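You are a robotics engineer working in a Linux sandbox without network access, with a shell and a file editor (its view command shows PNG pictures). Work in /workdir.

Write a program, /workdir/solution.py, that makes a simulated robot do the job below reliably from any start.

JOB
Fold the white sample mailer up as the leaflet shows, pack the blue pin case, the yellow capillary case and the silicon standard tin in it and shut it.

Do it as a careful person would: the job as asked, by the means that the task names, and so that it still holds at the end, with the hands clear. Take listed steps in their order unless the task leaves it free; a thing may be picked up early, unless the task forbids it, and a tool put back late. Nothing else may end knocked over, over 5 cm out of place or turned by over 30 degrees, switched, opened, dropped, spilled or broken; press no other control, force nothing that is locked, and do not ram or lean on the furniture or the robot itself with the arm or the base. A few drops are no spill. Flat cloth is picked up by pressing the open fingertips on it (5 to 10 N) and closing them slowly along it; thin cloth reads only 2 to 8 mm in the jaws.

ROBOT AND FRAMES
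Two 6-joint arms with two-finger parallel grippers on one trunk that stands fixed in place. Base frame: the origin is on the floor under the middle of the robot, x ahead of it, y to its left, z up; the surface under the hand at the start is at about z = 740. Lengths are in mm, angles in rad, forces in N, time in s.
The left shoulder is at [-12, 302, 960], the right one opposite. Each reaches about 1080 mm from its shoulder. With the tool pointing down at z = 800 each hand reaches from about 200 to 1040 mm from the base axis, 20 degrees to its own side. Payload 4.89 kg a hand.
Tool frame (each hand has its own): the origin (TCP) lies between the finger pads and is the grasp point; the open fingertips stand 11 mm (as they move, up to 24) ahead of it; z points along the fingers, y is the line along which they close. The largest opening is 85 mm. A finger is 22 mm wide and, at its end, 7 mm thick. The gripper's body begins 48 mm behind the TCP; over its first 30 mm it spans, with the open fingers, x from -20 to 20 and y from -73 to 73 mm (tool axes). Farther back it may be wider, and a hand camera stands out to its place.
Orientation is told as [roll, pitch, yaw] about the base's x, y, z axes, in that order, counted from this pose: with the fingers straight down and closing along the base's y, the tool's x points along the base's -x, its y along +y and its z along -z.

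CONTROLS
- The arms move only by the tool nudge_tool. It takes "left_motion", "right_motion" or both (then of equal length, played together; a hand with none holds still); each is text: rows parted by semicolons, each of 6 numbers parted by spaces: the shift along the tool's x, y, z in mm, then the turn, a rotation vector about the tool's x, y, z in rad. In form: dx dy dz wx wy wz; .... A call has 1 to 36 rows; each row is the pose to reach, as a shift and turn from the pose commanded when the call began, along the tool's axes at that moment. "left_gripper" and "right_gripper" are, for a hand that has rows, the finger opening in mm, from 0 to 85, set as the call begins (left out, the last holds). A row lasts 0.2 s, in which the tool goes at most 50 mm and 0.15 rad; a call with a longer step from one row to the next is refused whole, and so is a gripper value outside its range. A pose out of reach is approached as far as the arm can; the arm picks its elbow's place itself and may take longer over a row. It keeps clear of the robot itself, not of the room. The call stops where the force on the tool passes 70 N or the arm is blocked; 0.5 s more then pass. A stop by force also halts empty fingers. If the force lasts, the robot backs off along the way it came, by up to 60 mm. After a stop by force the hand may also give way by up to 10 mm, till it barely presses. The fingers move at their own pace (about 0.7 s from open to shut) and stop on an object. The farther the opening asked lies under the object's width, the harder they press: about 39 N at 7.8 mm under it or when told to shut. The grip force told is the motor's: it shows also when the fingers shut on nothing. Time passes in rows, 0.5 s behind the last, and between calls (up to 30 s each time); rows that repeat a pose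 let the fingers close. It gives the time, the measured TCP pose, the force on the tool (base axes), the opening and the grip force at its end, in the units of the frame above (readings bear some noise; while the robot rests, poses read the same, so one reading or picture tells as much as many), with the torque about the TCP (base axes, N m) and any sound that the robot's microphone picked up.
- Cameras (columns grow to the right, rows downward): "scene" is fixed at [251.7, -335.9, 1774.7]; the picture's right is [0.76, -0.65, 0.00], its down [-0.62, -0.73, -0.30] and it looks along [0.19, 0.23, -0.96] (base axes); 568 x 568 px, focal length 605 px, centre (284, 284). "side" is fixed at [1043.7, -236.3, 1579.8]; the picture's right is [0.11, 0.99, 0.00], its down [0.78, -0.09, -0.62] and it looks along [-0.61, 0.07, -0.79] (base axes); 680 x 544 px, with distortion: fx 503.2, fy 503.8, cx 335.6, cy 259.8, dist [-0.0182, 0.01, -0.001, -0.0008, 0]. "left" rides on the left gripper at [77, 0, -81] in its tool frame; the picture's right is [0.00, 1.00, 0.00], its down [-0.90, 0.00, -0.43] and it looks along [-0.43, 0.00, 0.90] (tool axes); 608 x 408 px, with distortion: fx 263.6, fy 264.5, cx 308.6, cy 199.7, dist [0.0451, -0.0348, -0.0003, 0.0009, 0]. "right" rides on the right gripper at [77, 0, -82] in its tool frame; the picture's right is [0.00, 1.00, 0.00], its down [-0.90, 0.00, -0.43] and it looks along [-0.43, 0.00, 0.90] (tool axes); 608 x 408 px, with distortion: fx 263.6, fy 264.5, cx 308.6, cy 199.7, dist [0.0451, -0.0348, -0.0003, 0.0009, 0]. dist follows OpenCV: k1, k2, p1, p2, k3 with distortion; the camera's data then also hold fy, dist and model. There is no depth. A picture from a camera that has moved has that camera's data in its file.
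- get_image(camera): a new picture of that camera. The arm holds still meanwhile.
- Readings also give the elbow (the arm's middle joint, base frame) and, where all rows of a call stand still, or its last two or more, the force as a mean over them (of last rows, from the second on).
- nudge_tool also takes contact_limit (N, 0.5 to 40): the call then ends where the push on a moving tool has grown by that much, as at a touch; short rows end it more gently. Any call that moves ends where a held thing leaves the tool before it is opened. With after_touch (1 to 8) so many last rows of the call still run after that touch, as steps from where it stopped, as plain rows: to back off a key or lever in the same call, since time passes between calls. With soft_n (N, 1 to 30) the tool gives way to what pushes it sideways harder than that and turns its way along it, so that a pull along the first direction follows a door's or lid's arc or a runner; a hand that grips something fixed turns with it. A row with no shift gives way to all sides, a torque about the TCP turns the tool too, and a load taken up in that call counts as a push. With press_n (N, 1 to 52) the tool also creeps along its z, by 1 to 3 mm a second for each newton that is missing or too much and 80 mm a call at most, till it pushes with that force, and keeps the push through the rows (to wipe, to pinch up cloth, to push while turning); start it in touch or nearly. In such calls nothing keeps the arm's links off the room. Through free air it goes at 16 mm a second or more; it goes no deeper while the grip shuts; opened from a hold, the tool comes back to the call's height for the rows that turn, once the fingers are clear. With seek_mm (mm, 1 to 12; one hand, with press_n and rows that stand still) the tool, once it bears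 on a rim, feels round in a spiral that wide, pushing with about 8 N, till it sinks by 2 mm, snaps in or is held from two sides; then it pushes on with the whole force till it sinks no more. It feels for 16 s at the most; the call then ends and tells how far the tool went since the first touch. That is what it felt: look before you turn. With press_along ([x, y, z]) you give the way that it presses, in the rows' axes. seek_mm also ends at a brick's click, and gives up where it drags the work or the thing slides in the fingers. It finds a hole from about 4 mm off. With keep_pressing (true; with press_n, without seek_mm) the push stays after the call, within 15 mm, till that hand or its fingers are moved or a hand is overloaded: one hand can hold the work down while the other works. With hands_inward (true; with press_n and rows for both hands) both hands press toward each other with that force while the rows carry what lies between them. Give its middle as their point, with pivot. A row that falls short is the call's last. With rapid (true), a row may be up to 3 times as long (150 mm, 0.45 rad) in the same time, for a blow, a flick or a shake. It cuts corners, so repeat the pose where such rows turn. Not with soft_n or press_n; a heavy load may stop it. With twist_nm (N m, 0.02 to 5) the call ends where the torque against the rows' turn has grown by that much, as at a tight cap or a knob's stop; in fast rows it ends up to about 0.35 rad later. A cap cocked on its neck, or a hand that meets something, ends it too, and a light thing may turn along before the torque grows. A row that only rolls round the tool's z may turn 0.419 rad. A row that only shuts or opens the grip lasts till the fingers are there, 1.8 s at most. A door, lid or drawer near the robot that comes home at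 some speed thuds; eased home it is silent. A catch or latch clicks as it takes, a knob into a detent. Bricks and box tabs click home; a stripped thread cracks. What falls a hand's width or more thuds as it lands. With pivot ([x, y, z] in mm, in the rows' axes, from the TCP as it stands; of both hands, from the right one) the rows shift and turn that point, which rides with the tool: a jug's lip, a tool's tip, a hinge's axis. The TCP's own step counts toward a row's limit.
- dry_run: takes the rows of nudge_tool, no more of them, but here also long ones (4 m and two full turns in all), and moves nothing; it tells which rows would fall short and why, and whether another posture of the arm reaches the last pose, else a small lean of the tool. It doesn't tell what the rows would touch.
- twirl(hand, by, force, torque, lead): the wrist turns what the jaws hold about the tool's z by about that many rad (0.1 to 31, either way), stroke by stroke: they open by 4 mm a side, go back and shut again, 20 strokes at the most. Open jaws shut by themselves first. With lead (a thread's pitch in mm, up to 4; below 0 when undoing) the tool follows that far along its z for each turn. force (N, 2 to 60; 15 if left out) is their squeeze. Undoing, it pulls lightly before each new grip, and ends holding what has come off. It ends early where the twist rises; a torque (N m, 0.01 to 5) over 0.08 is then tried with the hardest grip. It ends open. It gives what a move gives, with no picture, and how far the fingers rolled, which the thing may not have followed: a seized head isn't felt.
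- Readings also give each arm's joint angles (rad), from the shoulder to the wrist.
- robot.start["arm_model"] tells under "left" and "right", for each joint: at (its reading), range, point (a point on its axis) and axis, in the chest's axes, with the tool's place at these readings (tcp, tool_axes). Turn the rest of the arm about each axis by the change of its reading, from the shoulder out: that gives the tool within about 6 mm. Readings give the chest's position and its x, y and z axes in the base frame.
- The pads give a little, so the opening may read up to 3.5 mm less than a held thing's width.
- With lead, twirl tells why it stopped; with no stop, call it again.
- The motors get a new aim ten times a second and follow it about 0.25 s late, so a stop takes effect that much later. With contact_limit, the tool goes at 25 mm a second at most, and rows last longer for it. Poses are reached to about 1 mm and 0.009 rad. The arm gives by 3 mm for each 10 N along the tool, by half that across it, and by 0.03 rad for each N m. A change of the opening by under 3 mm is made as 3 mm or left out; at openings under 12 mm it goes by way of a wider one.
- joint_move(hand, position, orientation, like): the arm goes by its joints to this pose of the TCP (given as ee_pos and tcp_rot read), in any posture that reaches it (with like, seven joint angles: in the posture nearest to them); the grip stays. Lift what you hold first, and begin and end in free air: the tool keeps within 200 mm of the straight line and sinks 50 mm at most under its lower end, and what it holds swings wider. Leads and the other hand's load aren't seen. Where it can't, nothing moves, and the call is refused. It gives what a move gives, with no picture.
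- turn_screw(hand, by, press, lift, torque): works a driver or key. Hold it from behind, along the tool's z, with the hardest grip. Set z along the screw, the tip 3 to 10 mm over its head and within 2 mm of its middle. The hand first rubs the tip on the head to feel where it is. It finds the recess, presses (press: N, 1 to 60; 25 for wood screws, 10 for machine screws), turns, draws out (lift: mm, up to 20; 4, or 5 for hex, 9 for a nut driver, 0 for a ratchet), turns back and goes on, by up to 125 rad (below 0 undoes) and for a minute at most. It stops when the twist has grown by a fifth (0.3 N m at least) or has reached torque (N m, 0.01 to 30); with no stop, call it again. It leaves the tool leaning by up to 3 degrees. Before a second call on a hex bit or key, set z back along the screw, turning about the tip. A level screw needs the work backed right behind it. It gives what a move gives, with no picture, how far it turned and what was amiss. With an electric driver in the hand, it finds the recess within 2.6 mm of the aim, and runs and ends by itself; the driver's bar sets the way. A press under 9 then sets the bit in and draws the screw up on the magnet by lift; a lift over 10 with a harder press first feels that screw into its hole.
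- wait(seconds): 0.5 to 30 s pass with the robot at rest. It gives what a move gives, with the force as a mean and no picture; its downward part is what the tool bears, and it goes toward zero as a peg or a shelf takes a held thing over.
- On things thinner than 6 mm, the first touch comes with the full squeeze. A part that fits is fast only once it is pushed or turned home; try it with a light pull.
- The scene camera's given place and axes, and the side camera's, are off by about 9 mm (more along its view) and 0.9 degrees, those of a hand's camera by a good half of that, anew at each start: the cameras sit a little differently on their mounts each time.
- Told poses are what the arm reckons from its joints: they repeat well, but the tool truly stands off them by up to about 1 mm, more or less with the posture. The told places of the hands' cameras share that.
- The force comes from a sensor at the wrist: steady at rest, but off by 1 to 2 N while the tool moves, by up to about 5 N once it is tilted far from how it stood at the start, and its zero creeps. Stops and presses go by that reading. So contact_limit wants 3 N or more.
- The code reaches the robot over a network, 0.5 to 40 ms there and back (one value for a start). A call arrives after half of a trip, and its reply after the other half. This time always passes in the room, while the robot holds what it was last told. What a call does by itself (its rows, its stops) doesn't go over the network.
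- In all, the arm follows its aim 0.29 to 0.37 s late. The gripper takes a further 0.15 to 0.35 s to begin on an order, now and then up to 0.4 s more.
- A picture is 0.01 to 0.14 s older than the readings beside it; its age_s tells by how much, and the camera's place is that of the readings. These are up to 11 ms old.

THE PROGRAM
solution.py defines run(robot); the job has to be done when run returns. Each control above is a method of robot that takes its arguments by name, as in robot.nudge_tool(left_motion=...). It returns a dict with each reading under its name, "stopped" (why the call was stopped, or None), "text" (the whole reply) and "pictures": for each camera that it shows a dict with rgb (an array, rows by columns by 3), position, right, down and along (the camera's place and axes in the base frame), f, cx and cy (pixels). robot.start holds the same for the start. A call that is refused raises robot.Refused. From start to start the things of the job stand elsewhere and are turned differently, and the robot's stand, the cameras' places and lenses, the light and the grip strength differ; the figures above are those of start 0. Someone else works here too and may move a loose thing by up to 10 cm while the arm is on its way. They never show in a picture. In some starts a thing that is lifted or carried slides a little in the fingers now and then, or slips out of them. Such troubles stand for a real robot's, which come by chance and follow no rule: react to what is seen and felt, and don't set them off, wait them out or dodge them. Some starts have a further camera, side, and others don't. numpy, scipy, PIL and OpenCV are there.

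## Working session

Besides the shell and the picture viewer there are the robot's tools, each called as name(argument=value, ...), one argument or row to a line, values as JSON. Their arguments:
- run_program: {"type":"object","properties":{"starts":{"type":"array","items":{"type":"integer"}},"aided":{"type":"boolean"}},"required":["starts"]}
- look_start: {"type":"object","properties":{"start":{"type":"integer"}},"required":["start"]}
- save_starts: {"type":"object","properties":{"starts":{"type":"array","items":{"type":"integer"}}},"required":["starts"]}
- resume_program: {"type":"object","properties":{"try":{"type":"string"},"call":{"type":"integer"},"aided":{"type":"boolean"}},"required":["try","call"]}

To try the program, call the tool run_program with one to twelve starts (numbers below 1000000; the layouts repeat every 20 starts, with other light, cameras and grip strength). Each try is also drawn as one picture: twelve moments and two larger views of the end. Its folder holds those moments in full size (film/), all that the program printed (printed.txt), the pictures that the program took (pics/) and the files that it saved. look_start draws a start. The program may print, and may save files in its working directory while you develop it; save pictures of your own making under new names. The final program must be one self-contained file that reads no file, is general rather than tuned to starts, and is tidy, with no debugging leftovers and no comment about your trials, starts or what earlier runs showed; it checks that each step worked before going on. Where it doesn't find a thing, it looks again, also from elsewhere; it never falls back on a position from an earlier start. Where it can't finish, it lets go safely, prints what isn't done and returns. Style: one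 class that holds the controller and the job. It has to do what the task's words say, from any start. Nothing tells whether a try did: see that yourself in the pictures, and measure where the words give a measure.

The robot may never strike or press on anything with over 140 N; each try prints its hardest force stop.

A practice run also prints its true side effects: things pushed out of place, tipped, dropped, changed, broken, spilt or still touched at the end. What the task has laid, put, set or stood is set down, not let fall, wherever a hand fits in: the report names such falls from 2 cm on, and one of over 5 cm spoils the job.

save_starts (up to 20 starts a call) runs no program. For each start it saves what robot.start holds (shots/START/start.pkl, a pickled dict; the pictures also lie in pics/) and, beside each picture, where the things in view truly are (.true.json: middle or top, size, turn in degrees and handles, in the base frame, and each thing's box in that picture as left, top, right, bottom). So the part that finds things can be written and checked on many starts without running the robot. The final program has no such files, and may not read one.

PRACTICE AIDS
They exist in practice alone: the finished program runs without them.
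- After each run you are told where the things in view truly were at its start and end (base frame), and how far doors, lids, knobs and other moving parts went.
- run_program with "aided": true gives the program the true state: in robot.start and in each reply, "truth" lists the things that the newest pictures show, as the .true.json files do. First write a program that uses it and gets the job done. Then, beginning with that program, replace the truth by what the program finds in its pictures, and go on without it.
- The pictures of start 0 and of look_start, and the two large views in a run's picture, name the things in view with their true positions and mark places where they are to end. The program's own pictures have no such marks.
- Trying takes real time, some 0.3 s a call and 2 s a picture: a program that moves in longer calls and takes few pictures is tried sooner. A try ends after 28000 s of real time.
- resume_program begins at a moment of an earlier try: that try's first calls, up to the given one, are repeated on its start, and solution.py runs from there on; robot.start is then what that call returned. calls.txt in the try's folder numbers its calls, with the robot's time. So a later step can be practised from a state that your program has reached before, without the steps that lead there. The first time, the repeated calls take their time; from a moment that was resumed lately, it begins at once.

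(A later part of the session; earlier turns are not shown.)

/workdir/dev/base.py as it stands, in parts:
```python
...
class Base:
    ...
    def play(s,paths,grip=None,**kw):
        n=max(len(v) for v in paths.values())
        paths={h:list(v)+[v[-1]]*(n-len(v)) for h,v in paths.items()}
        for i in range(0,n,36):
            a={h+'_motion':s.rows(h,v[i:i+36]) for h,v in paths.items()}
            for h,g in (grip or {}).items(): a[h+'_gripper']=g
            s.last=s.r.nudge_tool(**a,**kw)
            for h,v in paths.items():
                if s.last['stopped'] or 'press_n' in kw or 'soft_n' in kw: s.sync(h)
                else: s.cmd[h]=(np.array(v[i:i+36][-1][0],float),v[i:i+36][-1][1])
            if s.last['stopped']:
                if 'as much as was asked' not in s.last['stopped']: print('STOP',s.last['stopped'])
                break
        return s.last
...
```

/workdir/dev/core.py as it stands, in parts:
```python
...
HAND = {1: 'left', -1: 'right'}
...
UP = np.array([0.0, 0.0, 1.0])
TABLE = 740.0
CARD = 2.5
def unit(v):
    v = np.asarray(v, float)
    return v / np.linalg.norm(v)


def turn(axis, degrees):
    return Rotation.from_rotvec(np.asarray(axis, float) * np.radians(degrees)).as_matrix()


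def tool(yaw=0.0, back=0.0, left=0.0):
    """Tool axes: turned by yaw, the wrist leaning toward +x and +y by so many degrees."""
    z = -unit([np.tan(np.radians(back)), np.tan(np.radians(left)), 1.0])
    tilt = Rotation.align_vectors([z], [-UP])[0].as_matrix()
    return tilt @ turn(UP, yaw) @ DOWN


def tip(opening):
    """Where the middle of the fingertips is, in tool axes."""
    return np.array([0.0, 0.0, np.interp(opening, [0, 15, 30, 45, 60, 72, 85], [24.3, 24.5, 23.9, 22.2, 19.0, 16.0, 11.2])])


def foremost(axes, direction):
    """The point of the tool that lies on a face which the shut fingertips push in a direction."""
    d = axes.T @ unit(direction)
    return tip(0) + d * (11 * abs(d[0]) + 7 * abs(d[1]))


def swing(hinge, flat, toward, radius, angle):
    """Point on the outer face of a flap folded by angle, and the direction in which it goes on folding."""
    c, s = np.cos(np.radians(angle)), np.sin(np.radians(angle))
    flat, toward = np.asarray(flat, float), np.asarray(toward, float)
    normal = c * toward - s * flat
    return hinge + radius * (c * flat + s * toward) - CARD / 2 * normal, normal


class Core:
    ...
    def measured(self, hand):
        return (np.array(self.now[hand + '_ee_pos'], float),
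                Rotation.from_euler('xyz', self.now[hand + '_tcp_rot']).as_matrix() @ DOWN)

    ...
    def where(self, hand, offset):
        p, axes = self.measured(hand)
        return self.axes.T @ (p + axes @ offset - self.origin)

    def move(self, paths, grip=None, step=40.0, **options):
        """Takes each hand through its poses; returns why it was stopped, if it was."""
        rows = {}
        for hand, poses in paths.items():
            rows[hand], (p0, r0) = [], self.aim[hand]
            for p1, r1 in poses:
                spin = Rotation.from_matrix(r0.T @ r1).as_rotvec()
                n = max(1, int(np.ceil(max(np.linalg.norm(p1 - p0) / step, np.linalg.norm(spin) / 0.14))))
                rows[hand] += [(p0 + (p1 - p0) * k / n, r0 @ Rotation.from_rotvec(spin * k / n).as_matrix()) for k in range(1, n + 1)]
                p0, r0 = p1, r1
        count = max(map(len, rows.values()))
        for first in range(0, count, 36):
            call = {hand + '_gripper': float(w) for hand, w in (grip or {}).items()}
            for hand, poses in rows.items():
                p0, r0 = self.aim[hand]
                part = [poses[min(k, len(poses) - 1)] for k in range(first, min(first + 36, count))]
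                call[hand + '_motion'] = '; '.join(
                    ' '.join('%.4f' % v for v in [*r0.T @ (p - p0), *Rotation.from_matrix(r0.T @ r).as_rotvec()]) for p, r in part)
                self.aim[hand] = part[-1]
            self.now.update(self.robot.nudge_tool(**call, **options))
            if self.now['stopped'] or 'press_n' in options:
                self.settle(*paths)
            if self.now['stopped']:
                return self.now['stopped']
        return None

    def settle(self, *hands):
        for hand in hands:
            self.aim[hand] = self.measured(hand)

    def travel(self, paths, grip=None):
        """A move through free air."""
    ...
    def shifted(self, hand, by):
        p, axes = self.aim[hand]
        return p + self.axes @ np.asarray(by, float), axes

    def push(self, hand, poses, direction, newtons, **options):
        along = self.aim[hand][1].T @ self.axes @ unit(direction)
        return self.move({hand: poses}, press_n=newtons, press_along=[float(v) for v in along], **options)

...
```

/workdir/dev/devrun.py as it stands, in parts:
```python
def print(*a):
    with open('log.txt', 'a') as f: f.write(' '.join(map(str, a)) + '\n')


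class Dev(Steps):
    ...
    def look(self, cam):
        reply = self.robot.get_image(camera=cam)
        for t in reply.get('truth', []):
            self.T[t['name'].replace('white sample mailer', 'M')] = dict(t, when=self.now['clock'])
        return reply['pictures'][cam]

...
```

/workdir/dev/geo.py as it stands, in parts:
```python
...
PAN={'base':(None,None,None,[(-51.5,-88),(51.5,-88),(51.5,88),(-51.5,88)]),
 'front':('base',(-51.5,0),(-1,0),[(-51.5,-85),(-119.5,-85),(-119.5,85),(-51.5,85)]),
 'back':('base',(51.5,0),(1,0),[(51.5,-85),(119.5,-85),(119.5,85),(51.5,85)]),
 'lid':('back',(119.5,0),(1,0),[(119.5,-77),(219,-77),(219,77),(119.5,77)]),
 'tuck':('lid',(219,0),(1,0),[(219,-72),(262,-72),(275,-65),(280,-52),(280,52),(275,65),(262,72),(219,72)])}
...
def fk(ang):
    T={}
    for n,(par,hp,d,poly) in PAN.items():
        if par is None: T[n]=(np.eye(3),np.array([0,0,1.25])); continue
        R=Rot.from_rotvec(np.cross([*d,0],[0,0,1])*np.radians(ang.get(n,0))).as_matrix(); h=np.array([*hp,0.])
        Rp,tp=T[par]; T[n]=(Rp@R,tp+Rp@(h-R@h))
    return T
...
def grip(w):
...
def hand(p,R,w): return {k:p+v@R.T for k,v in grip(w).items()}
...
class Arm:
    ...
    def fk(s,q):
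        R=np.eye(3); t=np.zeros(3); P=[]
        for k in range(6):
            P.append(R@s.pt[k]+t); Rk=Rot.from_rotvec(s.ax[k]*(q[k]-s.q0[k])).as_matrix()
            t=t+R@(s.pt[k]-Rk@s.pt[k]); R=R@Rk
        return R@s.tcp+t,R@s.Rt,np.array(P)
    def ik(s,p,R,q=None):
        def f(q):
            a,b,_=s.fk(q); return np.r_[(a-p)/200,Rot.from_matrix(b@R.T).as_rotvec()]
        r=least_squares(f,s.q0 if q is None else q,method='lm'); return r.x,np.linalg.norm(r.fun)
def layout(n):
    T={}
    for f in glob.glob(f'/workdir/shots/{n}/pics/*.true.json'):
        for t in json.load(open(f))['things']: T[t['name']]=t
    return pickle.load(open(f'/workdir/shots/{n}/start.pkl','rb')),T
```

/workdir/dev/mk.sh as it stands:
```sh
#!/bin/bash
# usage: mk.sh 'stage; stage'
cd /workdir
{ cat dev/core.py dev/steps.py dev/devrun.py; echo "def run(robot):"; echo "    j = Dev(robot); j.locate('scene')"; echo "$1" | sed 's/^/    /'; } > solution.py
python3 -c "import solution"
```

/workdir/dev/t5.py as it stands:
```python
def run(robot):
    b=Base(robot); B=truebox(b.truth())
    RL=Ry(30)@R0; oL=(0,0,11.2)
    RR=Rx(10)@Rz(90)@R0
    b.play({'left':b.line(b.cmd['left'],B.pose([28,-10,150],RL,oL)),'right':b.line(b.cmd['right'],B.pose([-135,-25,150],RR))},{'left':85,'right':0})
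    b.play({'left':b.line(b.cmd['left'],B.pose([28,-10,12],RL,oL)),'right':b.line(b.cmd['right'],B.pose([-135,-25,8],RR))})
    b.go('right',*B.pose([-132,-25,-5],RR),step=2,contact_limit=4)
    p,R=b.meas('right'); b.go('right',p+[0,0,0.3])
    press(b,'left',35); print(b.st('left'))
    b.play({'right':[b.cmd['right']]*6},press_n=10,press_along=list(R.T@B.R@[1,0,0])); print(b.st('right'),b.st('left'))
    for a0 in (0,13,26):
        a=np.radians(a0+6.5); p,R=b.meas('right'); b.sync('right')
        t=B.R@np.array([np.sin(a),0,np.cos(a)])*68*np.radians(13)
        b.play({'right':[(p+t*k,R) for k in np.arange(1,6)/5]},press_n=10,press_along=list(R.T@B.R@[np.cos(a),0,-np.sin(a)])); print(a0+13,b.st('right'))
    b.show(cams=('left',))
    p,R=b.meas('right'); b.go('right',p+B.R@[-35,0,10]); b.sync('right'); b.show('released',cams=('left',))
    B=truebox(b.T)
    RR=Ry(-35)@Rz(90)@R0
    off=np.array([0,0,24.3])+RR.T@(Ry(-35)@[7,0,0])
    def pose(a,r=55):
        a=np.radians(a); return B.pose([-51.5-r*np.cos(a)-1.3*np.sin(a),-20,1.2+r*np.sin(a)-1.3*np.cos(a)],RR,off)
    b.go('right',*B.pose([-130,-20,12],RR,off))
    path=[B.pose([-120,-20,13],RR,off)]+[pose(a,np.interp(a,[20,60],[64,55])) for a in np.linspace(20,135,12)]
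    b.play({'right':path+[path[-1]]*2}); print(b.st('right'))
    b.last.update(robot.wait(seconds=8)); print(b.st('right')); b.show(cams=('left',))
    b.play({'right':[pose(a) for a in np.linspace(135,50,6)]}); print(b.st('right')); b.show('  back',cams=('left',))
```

```bash
cd /workdir; d=$(ls -d runs/* | tail -1); ls $d; cat $d/log.txt
```

```text
calls.txt
film
film.png
log.txt
pics
printed.txt
solution.py
loc t=0 [466.0, 17.0, 741.0] -90.0  
   hold l F [-8.5  3.6 34.4] w 85.6
clock: 6.4
left_ee_pos: [500.1, 1.0, 757.4]
left_tcp_rot: [0.001, 0.524, -0.003]
left_ft_force: [-8.5, 3.6, 34.4]
left_mean force: [-5.08, 1.89, 23.0]
left_still pressing with: 35
left_ft_torque: [0.18, -0.18, -0.04]
left_grip_width: 85.6
left_grasp_force: 0.7
left_joint angles: [0.45, 0.777, 0.0, 1.485, 1.782, 1.354, 0.393]
left_elbow: [325.0, 283.8, 1263.0]
right_ee_pos: [330.1, -42.9, 934.6]
right_tcp_rot: [-0.002, 0.0, 0.0]
right_ft_force: [-0.1, -0.1, -0.1]
right_mean force: [0.05, -0.06, 0.04]
right_ft_torque: [0.02, -0.02, 0.0]
right_grip_width: 0.0
right_grasp_force: 24.5
right_joint angles: [0.654, 0.03, 0.0, 2.101, 2.129, 1.571, 0.656]
right_elbow: [66.0, -406.7, 1385.0]
left joints allow a turn about the tool's z of: [3.316, -2.618]
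chest position: [-0.5, 0.3, 960.0]
chest axes: [[1.0, 0.0, 0.0007], [0.0, 1.0, -0.0001], [-0.0007, 0.0001, 1.0]]
loc t=6 [466.0, 17.0, 741.0] -90.0  
   touch (0, 10, 10, 0.3) r F [0.4 0.  0.6] w 0.0 [-127.5  -34.7    0.9]
   edge r F [-8.7 -1.3  1.9] w 0.0 [-116.4  -34.8    0.5]
   up r F [-7.6  0.8 -0.7] w 0.0 [-115.5  -35.     5.6]
   up r F [-7.9  1.  -1.6] w 0.0 [-114.6  -35.1   10.6]
 lift t=14 [469.0, 16.0, 741.0] -89.0  Frow=8
OFF right 3.3 []
loc t=15 [469.0, 16.0, 741.0] -89.0  
   touch (0, 0, 10, 0.3) r F [0.6 0.6 0.1] w 0.0 [-1.278e+02 -3.450e+01  1.000e-01]
   edge r F [-8.9  0.8  1.7] w 0.0 [-119.   -35.1   -0. ]
   up r F [-7.9  1.2 -0.8] w 0.0 [-118.6  -35.2    4.7]
   up r F [-7.6  0.5 -1.1] w 0.0 [-117.9  -35.2    9.4]
 lift t=23 [470.0, 16.0, 741.0] -89.0  Frow=8
OFF right 3.5 []
loc t=24 [470.0, 16.0, 741.0] -89.0  
   touch (0, 0, 16, 0.3) r F [0.1 0.6 0.4] w 0.0 [-1.277e+02 -3.460e+01  1.000e-01]
   edge r F [-14.2   0.8   3.6] w 0.0 [-117.8  -35.     0. ]
   up r F [-12.   -1.8  -0.4] w 0.0 [-116.8  -35.4    3.8]
   up r F [-14.3  -1.5  -0.7] w 0.0 [-115.8  -35.6    8.9]
 lift t=31 [472.0, 16.0, 741.0] -89.0  Frow=8
OFF right 6.4 []
loc t=32 [472.0, 16.0, 741.0] -89.0  
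   touch (90, 10, 10, 0.3) r F [1.  0.7 0. ] w 0.0 [-127.6  -34.8    1.9]
   edge r F [-9.2  1.9  1.6] w 0.0 [-116.8  -34.9    1.9]
   up r F [-7.9  0.3 -1.2] w 0.0 [-116.8  -35.     6.7]
   up r F [-9.   1.8 -0.8] w 0.0 [-115.7  -35.2   11.7]
 lift t=41 [472.0, 16.0, 741.0] -89.0  Frow=8
OFF right 3.8 []
loc t=42 [472.0, 16.0, 741.0] -89.0  
   touch (90, 0, 10, 0.3) r F [0.3 0.6 0.4] w 0.0 [-127.6  -34.8    0. ]
   edge r F [-10.5  -2.    3. ] w 0.0 [-1.164e+02 -3.510e+01  1.000e-01]
   up r F [-10.6  -1.4  -0.5] w 0.0 [-116.5  -34.9    4.6]
   up r F [-8.4  0.1 -0.5] w 0.0 [-116.1  -35.1   10. ]
 lift t=50 [472.0, 16.0, 741.0] -89.0  Frow=8
OFF right 4.2 []
loc t=50 [472.0, 16.0, 741.0] -89.0  
   touch (90, 0, 7, 0.3) r F [0.6 0.8 0.5] w 0.0 [-127.1  -34.5    0.3]
   edge r F [-7.5 -0.3  1.8] w 0.0 [-116.9  -34.6    0.4]
   up r F [-7.7 -0.4 -0.8] w 0.0 [-116.7  -34.9    4.8]
   up r F [-4.4  0.8 -1.2] w 0.0 [-116.3  -34.6   10.5]
 lift t=58 [472.0, 16.0, 741.0] -89.0  Frow=8
loc t=58 [472.0, 16.0, 741.0] -89.0  
   touch (90, 0, 10, 0) r F [0.4 0.2 0.2] w 0.0 [-127.1  -34.9    0.2]
   edge r F [-9.5 -0.8  2.6] w 0.0 [-1.169e+02 -3.470e+01  1.000e-01]
   up r F [-9.9 -0.7 -0.4] w 0.0 [-116.5  -34.6    4. ]
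   up r F [-8.   0.2 -0.9] w 0.0 [-116.1  -34.8    9.8]
 lift t=65 [472.0, 16.0, 741.0] -89.0  Frow=8
OFF right 3.7 []
loc t=66 [472.0, 16.0, 741.0] -89.0  
   touch (0, 0, 10, 0) r F [0.7 0.7 0.5] w 0.0 [-1.277e+02 -3.540e+01  1.000e-01]
   edge r F [-10.9   1.4   5.1] w 0.0 [-118.7  -35.1    0.3]
   up r F [-10.1   1.5  -1.2] w 0.0 [-118.5  -35.1    4.4]
   up r F [-8.5  2.3 -0.7] w 0.0 [-118.   -35.     9.1]
 lift t=75 [472.0, 16.0, 741.0] -89.0  Frow=8
OFF right 4.0 []
```

```bash
cd /workdir; cat >> dev/geo.py <<'E'
def armpts(arm,q):
    p,R,P=arm.fk(q); w3=P[5]-100*R[:,2]; u=(P[4]-P[3])/np.linalg.norm(P[4]-P[3]); v=(w3-P[4])/np.linalg.norm(w3-P[4])
    seg={'fore':(P[2],P[3]),'w1':(P[3]-20*u,P[4]),'w2':(P[4]-20*v,w3),'w3':(w3-20*R[:,2],P[5]+30*R[:,2])}
    return {k:np.linspace(a,b,int(np.linalg.norm(b-a)/10)+2) for k,(a,b) in seg.items()}
def armdist(A,B):
    return min((cKDTree(a).query(b)[0].min(),i,j) for i,a in A.items() for j,b in B.items())
E
cat > /tmp/c2.py <<'E'
import sys; sys.path.insert(0,'dev')
from geo import *; from core import *
s,T=layout(13); L,Rr=Arm(s,'left'),Arm(s,'right')
o=np.array([406,83,740.]); A=turn(UP,-50)
def at(p,ax,off): ax=A@ax; return o+A@np.array(p,float)-ax@off,ax
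def rep(ql,pr,wl=85,wr=0):
    qr,e=Rr.ik(*pr); a,b=armpts(L,ql),armpts(Rr,qr)
    hl=hand(*L.fk(ql)[:2],wl); hr=hand(*Rr.fk(qr)[:2],wr)
    print(np.round(L.fk(ql)[0]),np.round(qr,2),armdist(a,b),armdist(hl,b),armdist(a,hr),armdist(hl,hr))
rep([0.606,0.602,1.691,1.782,1.696,-0.234],at((-135,-60,170),tool(0,0,-10),tip(0)))
rep([0.606,0.628,1.698,1.817,1.696,-0.236],at((-135,-60,170),tool(0,0,-10),tip(0)))
rep([0.606,0.628,1.698,1.817,1.696,-0.236],at((-128.1,-42.7,86),tool(0,0,-10),tip(0)+[-11,0,0]))
rep([0.606,0.628,1.698,1.817,1.696,-0.236],at((-129.5,-35,6),tool(0,0,-10),tip(0)+[-11,0,0]))
E
python3 /tmp/c2.py; grep -v "^l\|^r" runs/014_start13/printed.txt | head -20
```

```text
[416.  47. 793.] [1.01 0.29 1.85 2.31 1.62 1.88] (np.float64(148.14963600208145), 'fore', 'w3') (np.float64(178.9669252690734), 'cam', 'w3') (np.float64(103.48119467392992), 'fore', 'body') (np.float64(111.05112297231818), 'cam', 'link')
[416.  47. 777.] [1.01 0.29 1.85 2.31 1.62 1.88] (np.float64(147.41540559253096), 'fore', 'w3') (np.float64(188.84436249514516), 'cam', 'w3') (np.float64(102.77078036102738), 'fore', 'body') (np.float64(113.19405879613117), 'cam', 'pad')
[416.  47. 777.] [1.01 0.45 1.88 2.5  1.62 1.88] (np.float64(102.54140234367571), 'w2', 'w1') (np.float64(145.12064110695397), 'cam', 'w3') (np.float64(105.72543136843589), 'fore', 'body') (np.float64(96.72591921608286), 'cam', 'body')
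[416.  47. 777.] [1.01 0.61 1.89 2.67 1.62 1.88] (np.float64(106.46346123408107), 'w2', 'w1') (np.float64(115.8281437934862), 'cam', 'w1') (np.float64(137.6828795055266), 'fore', 'body') (np.float64(86.0816886926689), 'cam', 'body')
OFF left 28.9 clock: 8.2
   hold l F [-1.7  2.5 -0.1] w 85.1
OFF right 92.2 clock: 10.4
   touch r F [ 0.1 -0.1  0.8] w 0.0 [-128.1  -42.7   86. ]
   edge r F [-0.3 -0.   0.6] w 0.0 [-127.4  -42.5   86.5]
   arc r F [-0.6  0.5 -0.1] w 0.0 119.6 63.2
   arc r F [-0.7  0.2  0.1] w 0.0 127.6 83.7
   over r F [-0.4  0.   0.9] w 0.0
 over t=29 [406.0, 83.0, 741.0] -140.0  
OFF right 91.7 clock: 32.1
   hold l F [-4.9 -1.6 32.9] w 85.6
   touch r F [-0.1  0.2  0.7] w 0.0 [ 213.8 -105.1    1.2]
   edge r F [ 0.  -0.4  0.2] w 0.0 [ 205.4 -102.1    1.4]
   arc r F [-0.3 -0.1 -0.1] w 0.0 142.9 21.1
   arc r F [ 0.2 -0.1  0. ] w 0.0 134.3 56.7
 raised t=51 [406.0, 83.0, 741.0] -140.0  
   up r F [ 0.4 -0.6  0. ] w 0.0
 up t=53 [406.0, 83.0, 741.0] -140.0  
   hold l F [-3.5 -1.7 31.9] w 62.0
   over r F [-0.1 -0.2  0.4] w 0.0
```

```bash
cd /workdir; cat > dev/fake.py <<'E'
import sys; sys.path.insert(0,'/workdir/dev')
from geo import *
import importlib.util
D=np.diag([-1.,1,-1])
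def rod(a,t):
    K=np.array([[0,-a[2],a[1]],[a[2],0,-a[0]],[-a[1],a[0],0]]); return np.eye(3)+np.sin(t)*K+(1-np.cos(t))*K@K
class FArm(Arm):
    def fk(s,q):
        R=np.eye(3); t=np.zeros(3); P=[]; s.A=[]
        for k in range(6):
            P.append(R@s.pt[k]+t); a=s.ax[k]/np.linalg.norm(s.ax[k]); s.A.append(R@a); Rk=rod(a,q[k]-s.q0[k])
            t=t+R@(s.pt[k]-Rk@s.pt[k]); R=R@Rk
        return R@s.tcp+t,R@s.Rt,np.array(P)
    def ik(s,p,R,q):
        q=q.copy()
        for i in range(6):
            a,b,P=s.fk(q); E=R@b.T; e=np.r_[(p-a)/200,0.5*np.array([E[2,1]-E[1,2],E[0,2]-E[2,0],E[1,0]-E[0,1]])]
            if np.linalg.norm(e)<2e-3: break
            A=np.array(s.A); J=np.vstack([np.cross(A,a-P).T/200,A.T]); q+=np.linalg.solve(J.T@J+1e-4*np.eye(6),J.T@e)
        return q,np.linalg.norm(e)
class Fake:
    class Refused(Exception): pass
    def __init__(s,n,dang=0):
        s.start,s.T=layout(n); s.arm={h:FArm(s.start,h) for h in ('left','right')}; s.q={h:a.q0.copy() for h,a in s.arm.items()}
        s.pose={h:(np.array(s.start[h+'_ee_pos'],float),Rot.from_euler('xyz',s.start[h+'_tcp_rot']).as_matrix()@D) for h in s.arm}
        s.w={h:85 for h in s.arm}; s.worst={}; s.stage=''; s.t=0; s.geo={}
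        m=s.T['white sample mailer']; a=np.radians(m['yaw']+90); s.c=np.array(m['centre'][:2]); s.a=a
        P=np.vstack([v[3] for v in PAN.values()]); s.xmax=(P[:,0]*np.cos(a)-P[:,1]*np.sin(a)).max()+s.c[0]
        for h in s.arm: s.update(h)
    def update(s,h):
        s.q[h],e=s.arm[h].ik(*s.pose[h],s.q[h]); H=hand(*s.pose[h],s.w[h]); s.geo[h]=(armpts(s.arm[h],s.q[h]),np.vstack(list(H.values()))[::5]); return e
    def rec(s,k,v,info=''):
        k=(s.stage,k)
        if k not in s.worst or v<s.worst[k][0]: s.worst[k]=(v,info,s.t)
    def obst(s,P):
        out={}
        t=s.T.get('mailer leaflet'); 
        if t:
            b=np.radians(t['yaw']+90); d=P[:,:2]-t['centre'][:2]; u=d@[np.cos(b),np.sin(b)]+96.5; v=np.abs(d@[-np.sin(b),np.cos(b)])-210
        else: u=P[:,0]-s.xmax; v=np.abs(P[:,1]+100)-260
        z=P[:,2]-740; out['stand']=np.max([(z*193-u*265)/328-5,v,z-265,-u],0).min()
        for k in ('laundry basket','dispatch board','standards board'):
            t=s.T.get(k)
            if t:
                b=np.radians(t['yaw']); d=P[:,:2]-t['centre'][:2]
                out[k[:8]]=np.max([np.abs(d@[np.cos(b),np.sin(b)])-t['size'][0]/2,np.abs(d@[-np.sin(b),np.cos(b)])-t['size'][1]/2,z-(90 if k[0]=='l' else 24)],0).min()
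        return out
    def nudge_tool(s,**a):
        rows={h:np.array([[float(x) for x in r.split()] for r in a[h+'_motion'].split(';')]) for h in s.arm if h+'_motion' in a}
        base=dict(s.pose); n=len(next(iter(rows.values()))); assert n<=36; stopped=None
        for h in rows: s.w[h]=a.get(h+'_gripper',s.w[h])
        for i in range(n):
            s.t+=0.2
            for h,r in rows.items():
                p0,R0=base[h]; p=p0+R0@r[i,:3]; R=R0@Rot.from_rotvec(r[i,3:]).as_matrix()
                if 'press_along' in a and i==n-1 and not r.any(): p=p+R0@np.array(a['press_along'])*8
                assert np.linalg.norm(p-s.pose[h][0])<=58.1
                s.pose[h]=(p,R)
                if 'contact_limit' in a and (grip(s.w[h])['pad']@R.T+p)[:,2].min()<740.5: stopped='as much as was asked'
                e=s.update(h); q=s.q[h]; g=s.arm[h].rng
                m=np.minimum(q-g[:,0],g[:,1]-q); s.rec('joint',np.degrees(m.min()) if e<0.01 else -99,h[0]+str(m.argmin()))
                s.rec('wristsing',np.degrees(np.arcsin(abs(np.sin(q[4])))),h[0])
                for k,v in s.obst(s.geo[h][1]).items(): s.rec(k,v,h[0])
                A=np.vstack(list(s.geo[h][0].values()))
                for k,v in s.obst(A).items(): s.rec(k,v-55,h[0]+'arm')
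                s.rec('armz',A[:,2].min()-740-55,h[0])
            (a1,h1),(a2,h2)=s.geo['left'],s.geo['right']
            d=min((np.linalg.norm(x[::2,None]-y[::2],axis=-1).min()-(115 if 'fore' in (i,j) else 100),i+j) for i,x in a1.items() for j,y in a2.items()); s.rec('arms',*d)
            t1,t2=cKDTree(h1),cKDTree(h2); s.rec('hands',t1.query(h2[::2],distance_upper_bound=100)[0].min())
            s.rec('armhand',min(t1.query(np.vstack([a2['fore'],a2['w1'],a2['w2']]),distance_upper_bound=200)[0].min(),t2.query(np.vstack([a1['fore'],a1['w1'],a1['w2']]),distance_upper_bound=200)[0].min())-60)
            if stopped: break
        s.t+=0.5
        return s.reply(stopped)
    def reply(s,stopped=None):
        r={'stopped':stopped,'text':'','clock':s.t}
        for h,(p,R) in s.pose.items(): r.update({h+'_ee_pos':p,h+'_tcp_rot':Rot.from_matrix(R@D).as_euler('xyz'),h+'_ft_force':[0,0,0],h+'_grip_width':s.w[h],h+'_grasp_force':0})
        return r
    def wait(s,seconds): s.t+=seconds; return s.reply()
LIM={'joint':10,'wristsing':20,'stand':20,'laundry ':10,'dispatch':3,'standard':3,'arms':25,'hands':15,'armhand':25,'armz':30}
def check(n,script,src):
    g={}; exec(src,g); g['print']=lambda *a:None
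    f=Fake(n)
    class J(g['Steps']):
        def locate(s,*a,**k): pass
        def show(s,*a): pass
        def note(s,*a): pass
    j=J(f); j.origin=np.array([*f.c,740.]); j.axes=rod([0,0,1],f.a); g['j']=j
    for l in script:
        f.stage=l[2:22]; exec(l,g)
    return '%d(%.0f) t=%.0f '%(n,np.degrees(f.a),f.t)+' | '.join('%s %s %.0f %s@%.0f'%(k[0],k[1],*v) for k,v in f.worst.items() if v[0]<LIM[k[1]])
if __name__=='__main__':
    from multiprocessing import Pool
    src=open('/workdir/dev/core.py').read()+open('/workdir/dev/steps.py').read()
    ns=range(20) if len(sys.argv)<3 else eval(sys.argv[2])
    with Pool(2) as p:
        for r in p.starmap(check,[(n,sys.argv[1].split('; '),src) for n in ns]): print(r)
E
cat > dev/steps.py <<'E'

class Steps(Core):
    @property
    def heading(self):
        return np.degrees(np.arctan2(self.axes[1, 0], self.axes[0, 0]))

    def home(self, side):
        """A place high up on a hand's own side, from which its camera sees the mailer."""
        axes = tool()
        return self.origin + [-30, side * 230, 290] - axes @ tip(0), axes

    def park(self, *sides):
        paths = {}
        for side in sides:
            p, axes = self.aim[HAND[side]]
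            end = self.home(side)
            paths[HAND[side]] = [(np.array([*(0.8 * p + 0.2 * end[0])[:2], max(p[2], TABLE + 220)]), axes), end]
        self.travel(paths)

    # ---- holding the card down

    def hold(self, hand, x, y, axes, opening):
        self.travel({hand: [self.at((x, y, z), axes, tip(opening)) for z in (230, 14)]}, {hand: opening})
        self.push(hand, [self.aim[hand]] * 5, -UP, 40, keep_pressing=True)
        self.note('hold', hand)

    def let_go(self, hand, height=130):
        p, axes = self.measured(hand)
        self.aim[hand] = (p - 12 * UP, axes)
        self.move({hand: [(p + 10 * UP, axes), (p + height * UP, axes)]})
        self.settle(hand)

    def raise_edge(self, hand, hinge, flat, radius, axes, corner, facing, newtons, last=52):
        """Lifts a flap that lies flat, by the friction of a fingertip pressed against its edge."""
        flat = np.asarray(flat, float)
        start = hinge + flat * radius - unit(facing) * 7
        self.travel({hand: [self.at([*start[:2], z], axes, corner) for z in (60, 5)]}, {hand: 0})
        self.move({hand: [self.at([*start[:2], -5], axes, corner)]}, step=2, contact_limit=4)
        self.note('touch', hand, self.where(hand, corner))
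        self.move({hand: [self.shifted(hand, (0, 0, 0.2))]})
        self.push(hand, [self.aim[hand]] * 9, facing, newtons)
        self.note('edge', hand, self.where(hand, corner))
        for a0, a1 in ((0, 10), (10, 28), (28, last)):
            arc = [swing(hinge, flat, UP, radius, a)[0] for a in np.linspace(a0, a1, 6)]
            middle = np.radians((a0 + a1) / 2)
            self.push(hand, [self.shifted(hand, q - arc[0]) for q in arc[1:]], np.cos(middle) * unit(facing) - np.sin(middle) * UP, newtons * (1 if a0 < 20 else 0.7))
            q = self.where(hand, corner) - hinge
            self.note('arc', hand, np.hypot(q @ flat, q[2]), np.degrees(np.arctan2(q[2], q @ flat)))

    def follow(self, hand, path, step=25):
        return self.move({hand: [self.at(*pose[1:]) for pose in path]}, step=step)

    # ---- paths

    @staticmethod
    def front_wall_path(side, angles, from_flat):
        hinge = np.array([-51.5, side * 40, CARD / 2])
        for angle in angles:
            stage = angle if from_flat else max(angle, 65)
            lean = np.interp(stage, [50, 65, 100, 146], [0, 25, 25, 30])
            axes = tool(0, -lean, side * 10)
            slid = np.interp(stage, [50, 65], [1, 12])
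            if angle + lean < 90:
                point = swing(hinge, (-1, 0, 0), UP, 68, angle)[0] + slid * axes[:, 2]
            else:
                point = swing(hinge, (-1, 0, 0), UP, 68 - slid, angle)[0]
            yield angle, point, axes, tip(0) + [-11, 0, 0]

    @staticmethod
    def back_wall_path(side, angles, from_flat):
        for angle in angles:
            stage = angle if from_flat else max(angle, 65)
            lean = np.interp(stage, [50, 65, 100, 120, 146], [0, 25, 15, 25, 15])
            axes = tool(side * np.interp(stage, [50, 80], [19, 0]), lean, side * np.interp(stage, [50, 65, 120, 135], [10, 25, 25, 10]))
            hinge = np.array([51.5, side * np.interp(angle, [120, 126, 136], [102, 65, 30]), CARD / 2])
            slid = np.interp(stage, [50, 65, 95, 120, 126, 136], [1, 16, 25, 35, 45, 96])
            if angle + lean < 90:
                point = swing(hinge, (1, 0, 0), UP, 153, angle)[0] + slid * axes[:, 2]
            else:
                point = swing(hinge, (1, 0, 0), UP, 153 - slid, angle)[0]
            yield angle, point, axes, tip(0) + [11, 0, 0]

    @staticmethod
    def ear_path(side, end, wall, angles):
        """end: -1 for the front wall's ear, 1 for the back wall's."""
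        rise = np.array([end * np.cos(np.radians(wall)), 0, np.sin(np.radians(wall))])
        inward = np.array([-end * rise[2], 0, end * rise[0]])
        hinge = np.array([end * 51.5, side * 84.7, CARD / 2]) + 22 * rise
        for angle in angles:
            if end > 0:
                axes = tool(side * np.interp(angle, [30, 130], [-90, 0]), np.interp(angle, [0, 50, 90, 130, 168], [28, 8, -5, -15, -18]),
                            side * np.interp(angle, [50, 90, 130, 168], [33, 33, 25, 20]))
                radius = np.interp(angle, [0, 90], [38, 35])
            else:
                axes = tool(0, np.interp(angle, [0, 60, 120], [-15, -10, 5]), side * np.interp(angle, [0, 60, 110, 168], [5, 28, 28, 18]))
                radius = np.interp(angle, [40, 80, 130, 168], [35, 31, 31, 35])
            point, normal = swing(hinge, (0, side, 0), inward, radius, angle)
            yield angle, point, axes, foremost(axes, normal)

    # ---- the steps

    def fold_front_wall(self):
        side = 1 if self.heading < 0 else -1
        hand, other = HAND[side], HAND[-side]
        self.hold(other, 28, side * 10, tool(0, 30), 85)
        axes = tool(0, 0, side * 10)
        self.travel({hand: [self.at((-135, side * 50, 130), axes, tip(0))]}, {hand: 0})
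        self.locate(hand)
        self.raise_edge(hand, np.array([-51.5, side * 40, CARD / 2]), (-1, 0, 0), 68, axes, tip(0) + [-11, 0, 0], (1, 0, 0), 16)
        self.locate(hand)
        self.follow(hand, self.front_wall_path(side, np.linspace(57, 146, 14), True))
        self.wait(8)
        self.note('over', hand); self.show('over', other)
        self.follow(hand, self.front_wall_path(side, np.linspace(130, 60, 6), False))
        self.settle(hand)
        self.park(side)
        self.let_go(other)
        self.park(-side)

    def fold_back_wall(self):
        side = 1 if self.heading > 10 else -1
        hand, other = HAND[side], HAND[-side]
        self.locate(other)
        self.hold(other, -12, side * 20, tool(0, -8), 85)
        axes = tool(side * 19, 0, side * 10)
        self.travel({hand: [self.at((215, side * 110, 150), axes, tip(0))]}, {hand: 0})
        self.locate(hand)
        self.raise_edge(hand, np.array([51.5, side * 102, CARD / 2]), (1, 0, 0), 153, axes, tip(0) + [11, 0, 0], (-0.947, -side * 0.32, 0), 9)
        self.show('raised', other)
        self.follow(hand, self.back_wall_path(side, np.linspace(57, 92, 6), True))
        self.note('up', hand); self.show('up', other)
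        self.follow(hand, self.back_wall_path(side, np.linspace(80, 38, 5), False))
        self.settle(hand)
        self.let_go(other, 150)
        self.locate(other)
        self.hold(other, 0, -side * 195, tool(side * 60), 60)
        self.locate(hand)
        self.follow(hand, self.back_wall_path(side, np.linspace(41, 146, 22), False))
        self.wait(8)
        self.note('over', hand); self.show('over', other)
        self.follow(hand, self.back_wall_path(side, np.linspace(140, 70, 12), False))
        self.settle(hand)
        self.travel({hand: [self.shifted(hand, (0, side * 90, 30))]})
        self.let_go(other, 150)
        self.park(1, -1)

    def fold_ears(self, side):
        hand, other = HAND[side], HAND[-side]
        self.locate(other)
        self.hold(other, -8, -side * 80, tool(0, -8), 70)
        for end in (1, -1):
            self.locate(hand)
            path = list(self.ear_path(side, end, 87, np.linspace(-35, 168, 16)))
            _, point, axes, offset = path[0]
            self.travel({hand: [self.at(point + [0, side * 70, 130], axes, offset), self.at(point + [0, side * 25, 40], axes, offset), self.at(point, axes, offset)]}, {hand: 0})
            self.follow(hand, path[1:])
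            self.wait(2)
            self.note('over', hand); self.show('over', other)
            self.follow(hand, path[-3:3:-2])
            self.settle(hand)
            self.travel({hand: [self.shifted(hand, (0, side * 30, 40)), self.shifted(hand, (0, side * 70, 130))]})
            self.show('ear', hand)
        self.let_go(other, 150)
        self.park(1, -1)
E
time python3 dev/fake.py "j.park(1,-1); j.fold_front_wall(); j.fold_back_wall(); j.fold_ears(-1); j.fold_ears(1)"
```

```text
0(-32) t=158 fold_ears(-1) joint -2 r2@116
1(11) t=157 
2(16) t=157 
3(1) t=158 fold_front_wall() joint 7 r2@32 | fold_ears(-1) joint 2 r2@118
4(-8) t=157 fold_ears(-1) joint 9 r2@118
5(0) t=157 
6(4) t=157 fold_ears(-1) joint 9 r2@117 | fold_ears(1) joint 7 l2@152
7(14) t=157 fold_front_wall() joint 6 r2@31 | fold_ears(-1) joint 5 r2@110 | fold_ears(1) joint 10 l2@153
8(-7) t=157 fold_ears(-1) joint 3 r2@118
9(7) t=157 
10(17) t=157 fold_ears(1) joint -1 l2@152
11(4) t=157 fold_ears(1) joint 4 l2@153
12(0) t=157 
13(-50) t=162 fold_front_wall() joint 9 l2@32 | fold_back_wall() laundry  -5 larm@66 | fold_ears(-1) joint 8 r2@108 | fold_ears(1) laundry  -18 l@136
14(2) t=157 
15(32) t=159 fold_ears(1) joint 4 l2@142
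16(18) t=158 fold_ears(1) joint 1 l2@152
17(-23) t=158 fold_front_wall() joint 8 l2@31 | fold_ears(1) laundry  -8 l@131
18(-29) t=158 fold_ears(-1) joint 5 r2@116 | fold_ears(1) laundry  -11 l@132
19(-27) t=158 fold_front_wall() joint -2 l2@31 | fold_ears(1) joint 4 l2@145
real	0m15.579s
user	0m27.083s
sys	0m0.253s
```

```bash
cd /workdir; python3 - <<'E'
s=open('dev/fake.py').read()
s=s.replace("A=np.vstack(list(s.geo[h][0].values()))","A=np.vstack([v for k,v in s.geo[h][0].items() if k!='w3'])")
open('dev/fake.py','w').write(s)
s=open('dev/steps.py').read()
a=s.index('    def raise_edge'); b=s.index('    @staticmethod\n    def ear_path')
s=s[:a]+'''    def raise_edge(self, hand, hinge, flat, radius, axes, facing, newtons, last=72):
        """Lifts a flap that lies flat, by the friction of a fingertip pressed against its edge."""
        flat, facing = np.asarray(flat, float), unit(facing)
        corner = foremost(axes, facing)
        start = hinge + flat * radius - facing * 7
        self.travel({hand: [self.at([*start[:2], z], axes, corner) for z in (60, 5)]}, {hand: 0})
        self.move({hand: [self.at([*start[:2], -5], axes, corner)]}, step=2, contact_limit=4)
        self.note('touch', hand, self.where(hand, corner))
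        self.move({hand: [self.shifted(hand, (0, 0, 0.2))]})
        self.push(hand, [self.aim[hand]] * 9, facing, newtons)
        self.note('edge', hand, self.where(hand, corner))
        for a0, a1 in ((0, 10), (10, 28), (28, 50), (50, last)):
            arc = [swing(hinge, flat, UP, radius, a)[0] for a in np.linspace(a0, a1, 6)]
            middle = np.radians((a0 + a1) / 2)
            self.push(hand, [self.shifted(hand, q - arc[0]) for q in arc[1:]], np.cos(middle) * facing - np.sin(middle) * UP, newtons)
            q = self.where(hand, corner) - hinge
            self.note('arc', hand, np.hypot(q @ flat, q[2]), np.degrees(np.arctan2(q[2], q @ flat)))
        self.move({hand: [self.shifted(hand, 12 * UP), self.shifted(hand, 12 * UP + flat * radius * 0.85)]})
        self.settle(hand)

    def follow(self, hand, path, step=25):
        return self.move({hand: [self.at(*pose[1:]) for pose in path]}, step=step)

    # ---- paths

    @staticmethod
    def front_wall_path(side, angles):
        hinge = np.array([-51.5, side * 40, CARD / 2])
        for angle in angles:
            lean = np.interp(angle, [100, 146], [22, 28])
            axes = tool(0, -lean, 0)
            if angle + lean < 90:
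                point = swing(hinge, (-1, 0, 0), UP, 68, angle)[0] + 13 * axes[:, 2]
            else:
                point = swing(hinge, (-1, 0, 0), UP, 55, angle)[0]
            yield angle, point, axes, tip(0) + [-11, 0, 0]

    @staticmethod
    def back_wall_path(side, angles):
        for angle in angles:
            lean = np.interp(angle, [65, 100, 120, 146], [28, 15, 25, 15])
            axes = tool(side * np.interp(angle, [50, 80], [19, 0]), lean, side * np.interp(angle, [30, 65, 120, 135], [10, 25, 25, 10]))
            hinge = np.array([51.5, side * np.interp(angle, [120, 126, 136], [104, 65, 30]), CARD / 2])
            slid = np.interp(angle, [65, 95, 120, 126, 136], [18, 25, 35, 45, 96])
            if angle + lean < 90:
                point = swing(hinge, (1, 0, 0), UP, 153, angle)[0] + slid * axes[:, 2]
            else:
                point = swing(hinge, (1, 0, 0), UP, 153 - slid, angle)[0]
            yield angle, point, axes, tip(0) + [11, 0, 0]

'''+s[b:]
s=s.replace("side * np.interp(angle, [0, 60, 110, 168], [5, 28, 28, 18]))","side * np.interp(angle, [0, 60], [0, 12]))")
a=s.index('    def fold_front_wall'); b=s.index('    def fold_ears')
s=s[:a]+'''    def fold_front_wall(self, side=None):
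        side = side or (1 if self.heading < 0 else -1)
        hand, other = HAND[side], HAND[-side]
        self.hold(other, 28, side * 10, tool(0, 30), 85)
        self.travel({hand: [self.at((-135, side * 50, 130), tool(), tip(0))]}, {hand: 0})
        self.locate(hand)
        self.raise_edge(hand, np.array([-51.5, side * 40, CARD / 2]), (-1, 0, 0), 68, tool(), (1, 0, 0), 16)
        self.locate(hand)
        path = list(self.front_wall_path(side, np.linspace(21, 146, 18)))
        self.travel({hand: [self.at(path[0][1] + [-12, 0, z], *path[0][2:]) for z in (40, 0)]})
        self.follow(hand, path)
        self.wait(8)
        self.note('over', hand); self.show('over', other)
        self.follow(hand, self.front_wall_path(side, np.linspace(130, 65, 6)))
        self.settle(hand)
        self.park(side)
        self.let_go(other)
        self.park(-side)

    def fold_back_wall(self, side=None):
        side = side or (1 if self.heading > 10 else -1)
        hand, other = HAND[side], HAND[-side]
        self.locate(other)
        self.hold(other, -12, side * 20, tool(0, -8), 85)
        axes = tool(side * 19)
        self.travel({hand: [self.at((215, side * 110, 150), axes, tip(0))]}, {hand: 0})
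        self.locate(hand)
        self.raise_edge(hand, np.array([51.5, side * 104, CARD / 2]), (1, 0, 0), 153, axes, (-0.947, -side * 0.32, 0), 9, 60)
        self.show('raised', other)
        path = list(self.back_wall_path(side, np.linspace(15, 95, 12)))
        self.travel({hand: [self.at(path[0][1] + [22, 0, z], *path[0][2:]) for z in (80, 0)]})
        self.follow(hand, path)
        self.note('up', hand); self.show('up', other)
        self.follow(hand, self.back_wall_path(side, np.linspace(80, 35, 5)))
        self.settle(hand)
        self.let_go(other, 150)
        self.locate(other)
        self.hold(other, 0, -side * 195, tool(side * 60), 60)
        self.locate(hand)
        self.follow(hand, self.back_wall_path(side, np.linspace(41, 146, 22)))
        self.wait(8)
        self.note('over', hand); self.show('over', other)
        self.follow(hand, self.back_wall_path(side, np.linspace(140, 70, 12)))
        self.settle(hand)
        self.travel({hand: [self.shifted(hand, (0, side * 90, 30))]})
        self.let_go(other, 150)
        self.park(1, -1)

'''+s[b:]
open('dev/steps.py','w').write(s)
E
python3 dev/fake.py "j.park(1,-1); j.fold_front_wall(1); j.fold_front_wall(-1); j.fold_back_wall(1); j.fold_back_wall(-1); j.fold_ears(-1); j.fold_ears(1)" | sed 's/fold_//g; s/_wall//g'
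```

```text
0(-32) t=264 back(1) joint -9824 l2@137 | back(1) stand -1 l@104 | back(1) armz -254 l@105 | back(1) arms 20 w3w3@105 | back(1) armhand 21 @103 | back(-1) joint -9824 l2@193 | back(-1) armz -121 l@142 | ears(-1) joint -9824 l2@227 | ears(-1) armz -134 l@197 | ears(1) joint -9843 l2@251 | ears(1) armz -167 l@251
1(11) t=262 back(-1) stand 19 r@158
2(16) t=262 back(-1) stand 14 r@158
3(1) t=262 ears(-1) joint 6 r2@214
4(-8) t=262 
5(0) t=261 
6(4) t=261 
7(14) t=262 front(-1) joint 7 r2@62 | ears(-1) joint 7 r2@215
8(-7) t=262 ears(-1) joint 9 r2@222
9(7) t=262 back(1) laundry  -5 l@103
10(17) t=262 back(1) laundry  -2 l@103 | ears(1) joint 6 l2@258
11(4) t=262 
12(0) t=261 
13(-50) t=269 front(1) joint 2 l2@22 | front(-1) arms -43 w2fore@58 | front(-1) armhand -19 @80 | back(1) arms -9 forew3@113 | back(1) hands 15 @91 | back(1) armhand 0 @113 | back(-1) laundry  4 l@192 | ears(-1) joint 8 r2@215 | ears(-1) arms 19 w2w3@219 | ears(-1) armhand 16 @219 | ears(1) laundry  -18 l@243
14(2) t=261 
15(32) t=264 front(-1) joint 9 r2@63 | back(-1) stand 3 r@160 | ears(1) joint 4 l2@247
16(18) t=263 back(-1) stand 12 r@159 | ears(1) joint 7 l2@244
17(-23) t=263 front(1) joint 6 l2@22 | back(1) stand 8 l@104 | ears(1) laundry  -8 l@236
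18(-29) t=263 back(1) joint -99 l2@103 | back(1) stand 14 l@104 | ears(-1) joint 8 r2@208 | ears(1) laundry  -11 l@237
19(-27) t=263 front(1) joint -4 l2@22 | ears(1) joint 5 l2@251
```

```bash
cd /workdir; python3 - <<'E'
s=open('dev/steps.py').read()
s=s.replace("side = side or (1 if self.heading < 0 else -1)","side = (1 if self.heading > 0 else -1) * (1 if abs(self.heading) < 38 else -1)").replace("fold_front_wall(self, side=None)","fold_front_wall(self)")
s=s.replace("side = side or (1 if self.heading > 10 else -1)","side = 1 if self.heading > 25 else -1").replace("fold_back_wall(self, side=None)","fold_back_wall(self)")
s=s.replace("[65, 100, 120, 146], [28, 15, 25, 15]","[65, 100, 120, 146], [22, 15, 25, 15]")
open('dev/steps.py','w').write(s)
E
python3 dev/fake.py "j.park(1,-1); j.fold_front_wall(); j.fold_back_wall(); j.fold_ears(-1)" | sed 's/fold_//g; s/_wall//g' | grep '@'
dev/mk.sh "j.park(1,-1); j.fold_front_wall(); j.fold_back_wall(); j.fold_ears(-1); j.show('end','left','right')"
```

```text
0(-32) t=133 ears(-1) joint 5 r2@114
3(1) t=132 ears(-1) joint 6 r2@120
7(14) t=132 ears(-1) joint 7 r2@120
8(-7) t=132 ears(-1) joint 9 r2@128
13(-50) t=135 front() joint 2 l2@22 | back() laundry  4 l@75 | ears(-1) joint 8 r2@118 | ears(-1) arms 19 w2w3@122 | ears(-1) armhand 16 @122
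18(-29) t=132 ears(-1) joint 8 r2@108
```

run_program(
  starts=[12],
  aided=true,
)

```text
start 12: the program ran to its end; ended at 152 s after 87 calls; force stops 0; side effects: none; picture: runs/016_start12/film.png
truly, at the start (base frame, mm): white sample mailer middle [466.0, 17.0, 741.0], turned -90.0 degrees; blue pin case middle [616.0, -293.0, 756.0], turned -92.0 degrees; white sample mailer inside top [470.0, 17.0, 743.0], turned -90.0 degrees; yellow capillary case middle [536.0, -290.0, 756.0], turned -92.0 degrees; silicon standard tin middle [590.0, 328.0, 756.0], turned 141.0 degrees; dispatch board middle [571.0, -291.0, 744.0], turned -92.0 degrees; lint-free cloth middle [716.0, -548.0, 851.0], its own corners [[811.0, -612.0, 851.0], [781.0, -458.0, 852.0], [626.0, -486.0, 853.0], [657.0, -640.0, 851.0]], 100% lying open; white sample mailer left lid wing middle [634.0, 120.0, 741.0], turned to 0.0 degrees (shut 90.0, open 0.0); white sample mailer left back ear middle [549.0, 125.0, 741.0], turned to 0.0 degrees (shut 90.0, open 0.0); standards board middle [597.0, 336.0, 744.0], turned 141.0 degrees; white sample mailer right inner wall middle [468.0, -179.0, 741.0], turned to -0.0 degrees (shut 90.0, open 0.0); white sample mailer left inner wall middle [464.0, 213.0, 741.0], turned to -0.0 degrees (shut 90.0, open 0.0); white sample mailer left wall top middle [465.0, 177.0, 741.0], turned to -0.0 degrees (shut 90.0, open 0.0); white sample mailer left outer wall middle [465.0, 139.0, 741.0], turned to -0.0 degrees (shut 90.0, open 0.0); white sample mailer right wall top middle [468.0, -143.0, 741.0], turned to -0.0 degrees (shut 90.0, open 0.0); white sample mailer lid middle [636.0, 18.0, 741.0], turned to -0.0 degrees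 (shut 90.0, open 0.0)
truly, at the end (base frame, mm): white sample mailer middle [472.0, 17.0, 742.0], turned -88.0 degrees; blue pin case middle [616.0, -293.0, 756.0], turned -92.0 degrees; white sample mailer inside top [476.0, 17.0, 743.0], turned -88.0 degrees; yellow capillary case middle [536.0, -290.0, 756.0], turned -92.0 degrees; silicon standard tin middle [590.0, 328.0, 756.0], turned 141.0 degrees; white sample mailer left front ear middle [404.0, 122.0, 772.0], turned to -7.0 degrees (shut 90.0, open 0.0); white sample mailer right front ear middle [436.0, -69.0, 779.0], turned to 92.0 degrees (shut 90.0, open 0.0); white sample mailer left inner wall middle [464.0, 213.0, 742.0], turned to 0.3 degrees (shut 90.0, open 0.0); white sample mailer right inner wall middle [480.0, -179.0, 742.0], turned to 0.0 degrees (shut 90.0, open 0.0); white sample mailer left wall top middle [466.0, 177.0, 742.0], turned to 0.2 degrees (shut 90.0, open 0.0); white sample mailer right wall top middle [478.0, -143.0, 742.0], turned to 0.1 degrees (shut 90.0, open 0.0); white sample mailer left outer wall middle [467.0, 139.0, 742.0], turned to -0.0 degrees (shut 90.0, open 0.0); white sample mailer right outer wall middle [477.0, -106.0, 742.0], turned to 0.0 degrees (shut 90.0, open 0.0); dispatch board middle [571.0, -291.0, 744.0], turned -92.0 degrees; white sample mailer left back ear middle [552.0, 128.0, 742.0], turned to 0.0 degrees (shut 90.0, open 0.0); white sample mailer right back ear middle [560.0, -87.0, 742.0], turned to 0.0 degrees (shut 90.0, open 0.0)
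truly, parts that move: white sample mailer left lid wing turns from 90 (shut) to 0 (open) degrees: 0 at the start, -0.1 to 0 on the way, -0.1 at the end; white sample mailer left back ear turns from 90 (shut) to 0 (open) degrees: 0 at the start, 0 to 0 on the way, 0 at the end; white sample mailer right inner wall turns from 90 (shut) to 0 (open) degrees: -0 at the start, -0 to -0 on the way, 0 at the end; white sample mailer left inner wall turns from 90 (shut) to 0 (open) degrees: -0 at the start, -0 to 0.3 on the way, 0.3 at the end; white sample mailer left wall top turns from 90 (shut) to 0 (open) degrees: -0 at the start, -0.3 to 0.2 on the way, 0.2 at the end; white sample mailer left outer wall turns from 90 (shut) to 0 (open) degrees: -0 at the start, -0 to 0.1 on the way, -0 at the end; white sample mailer right wall top turns from 90 (shut) to 0 (open) degrees: -0 at the start, -0 to 0.1 on the way, 0.1 at the end; white sample mailer lid turns from 90 (shut) to 0 (open) degrees: -0 at the start, -0 to 5.3 on the way, 0.3 at the end
```

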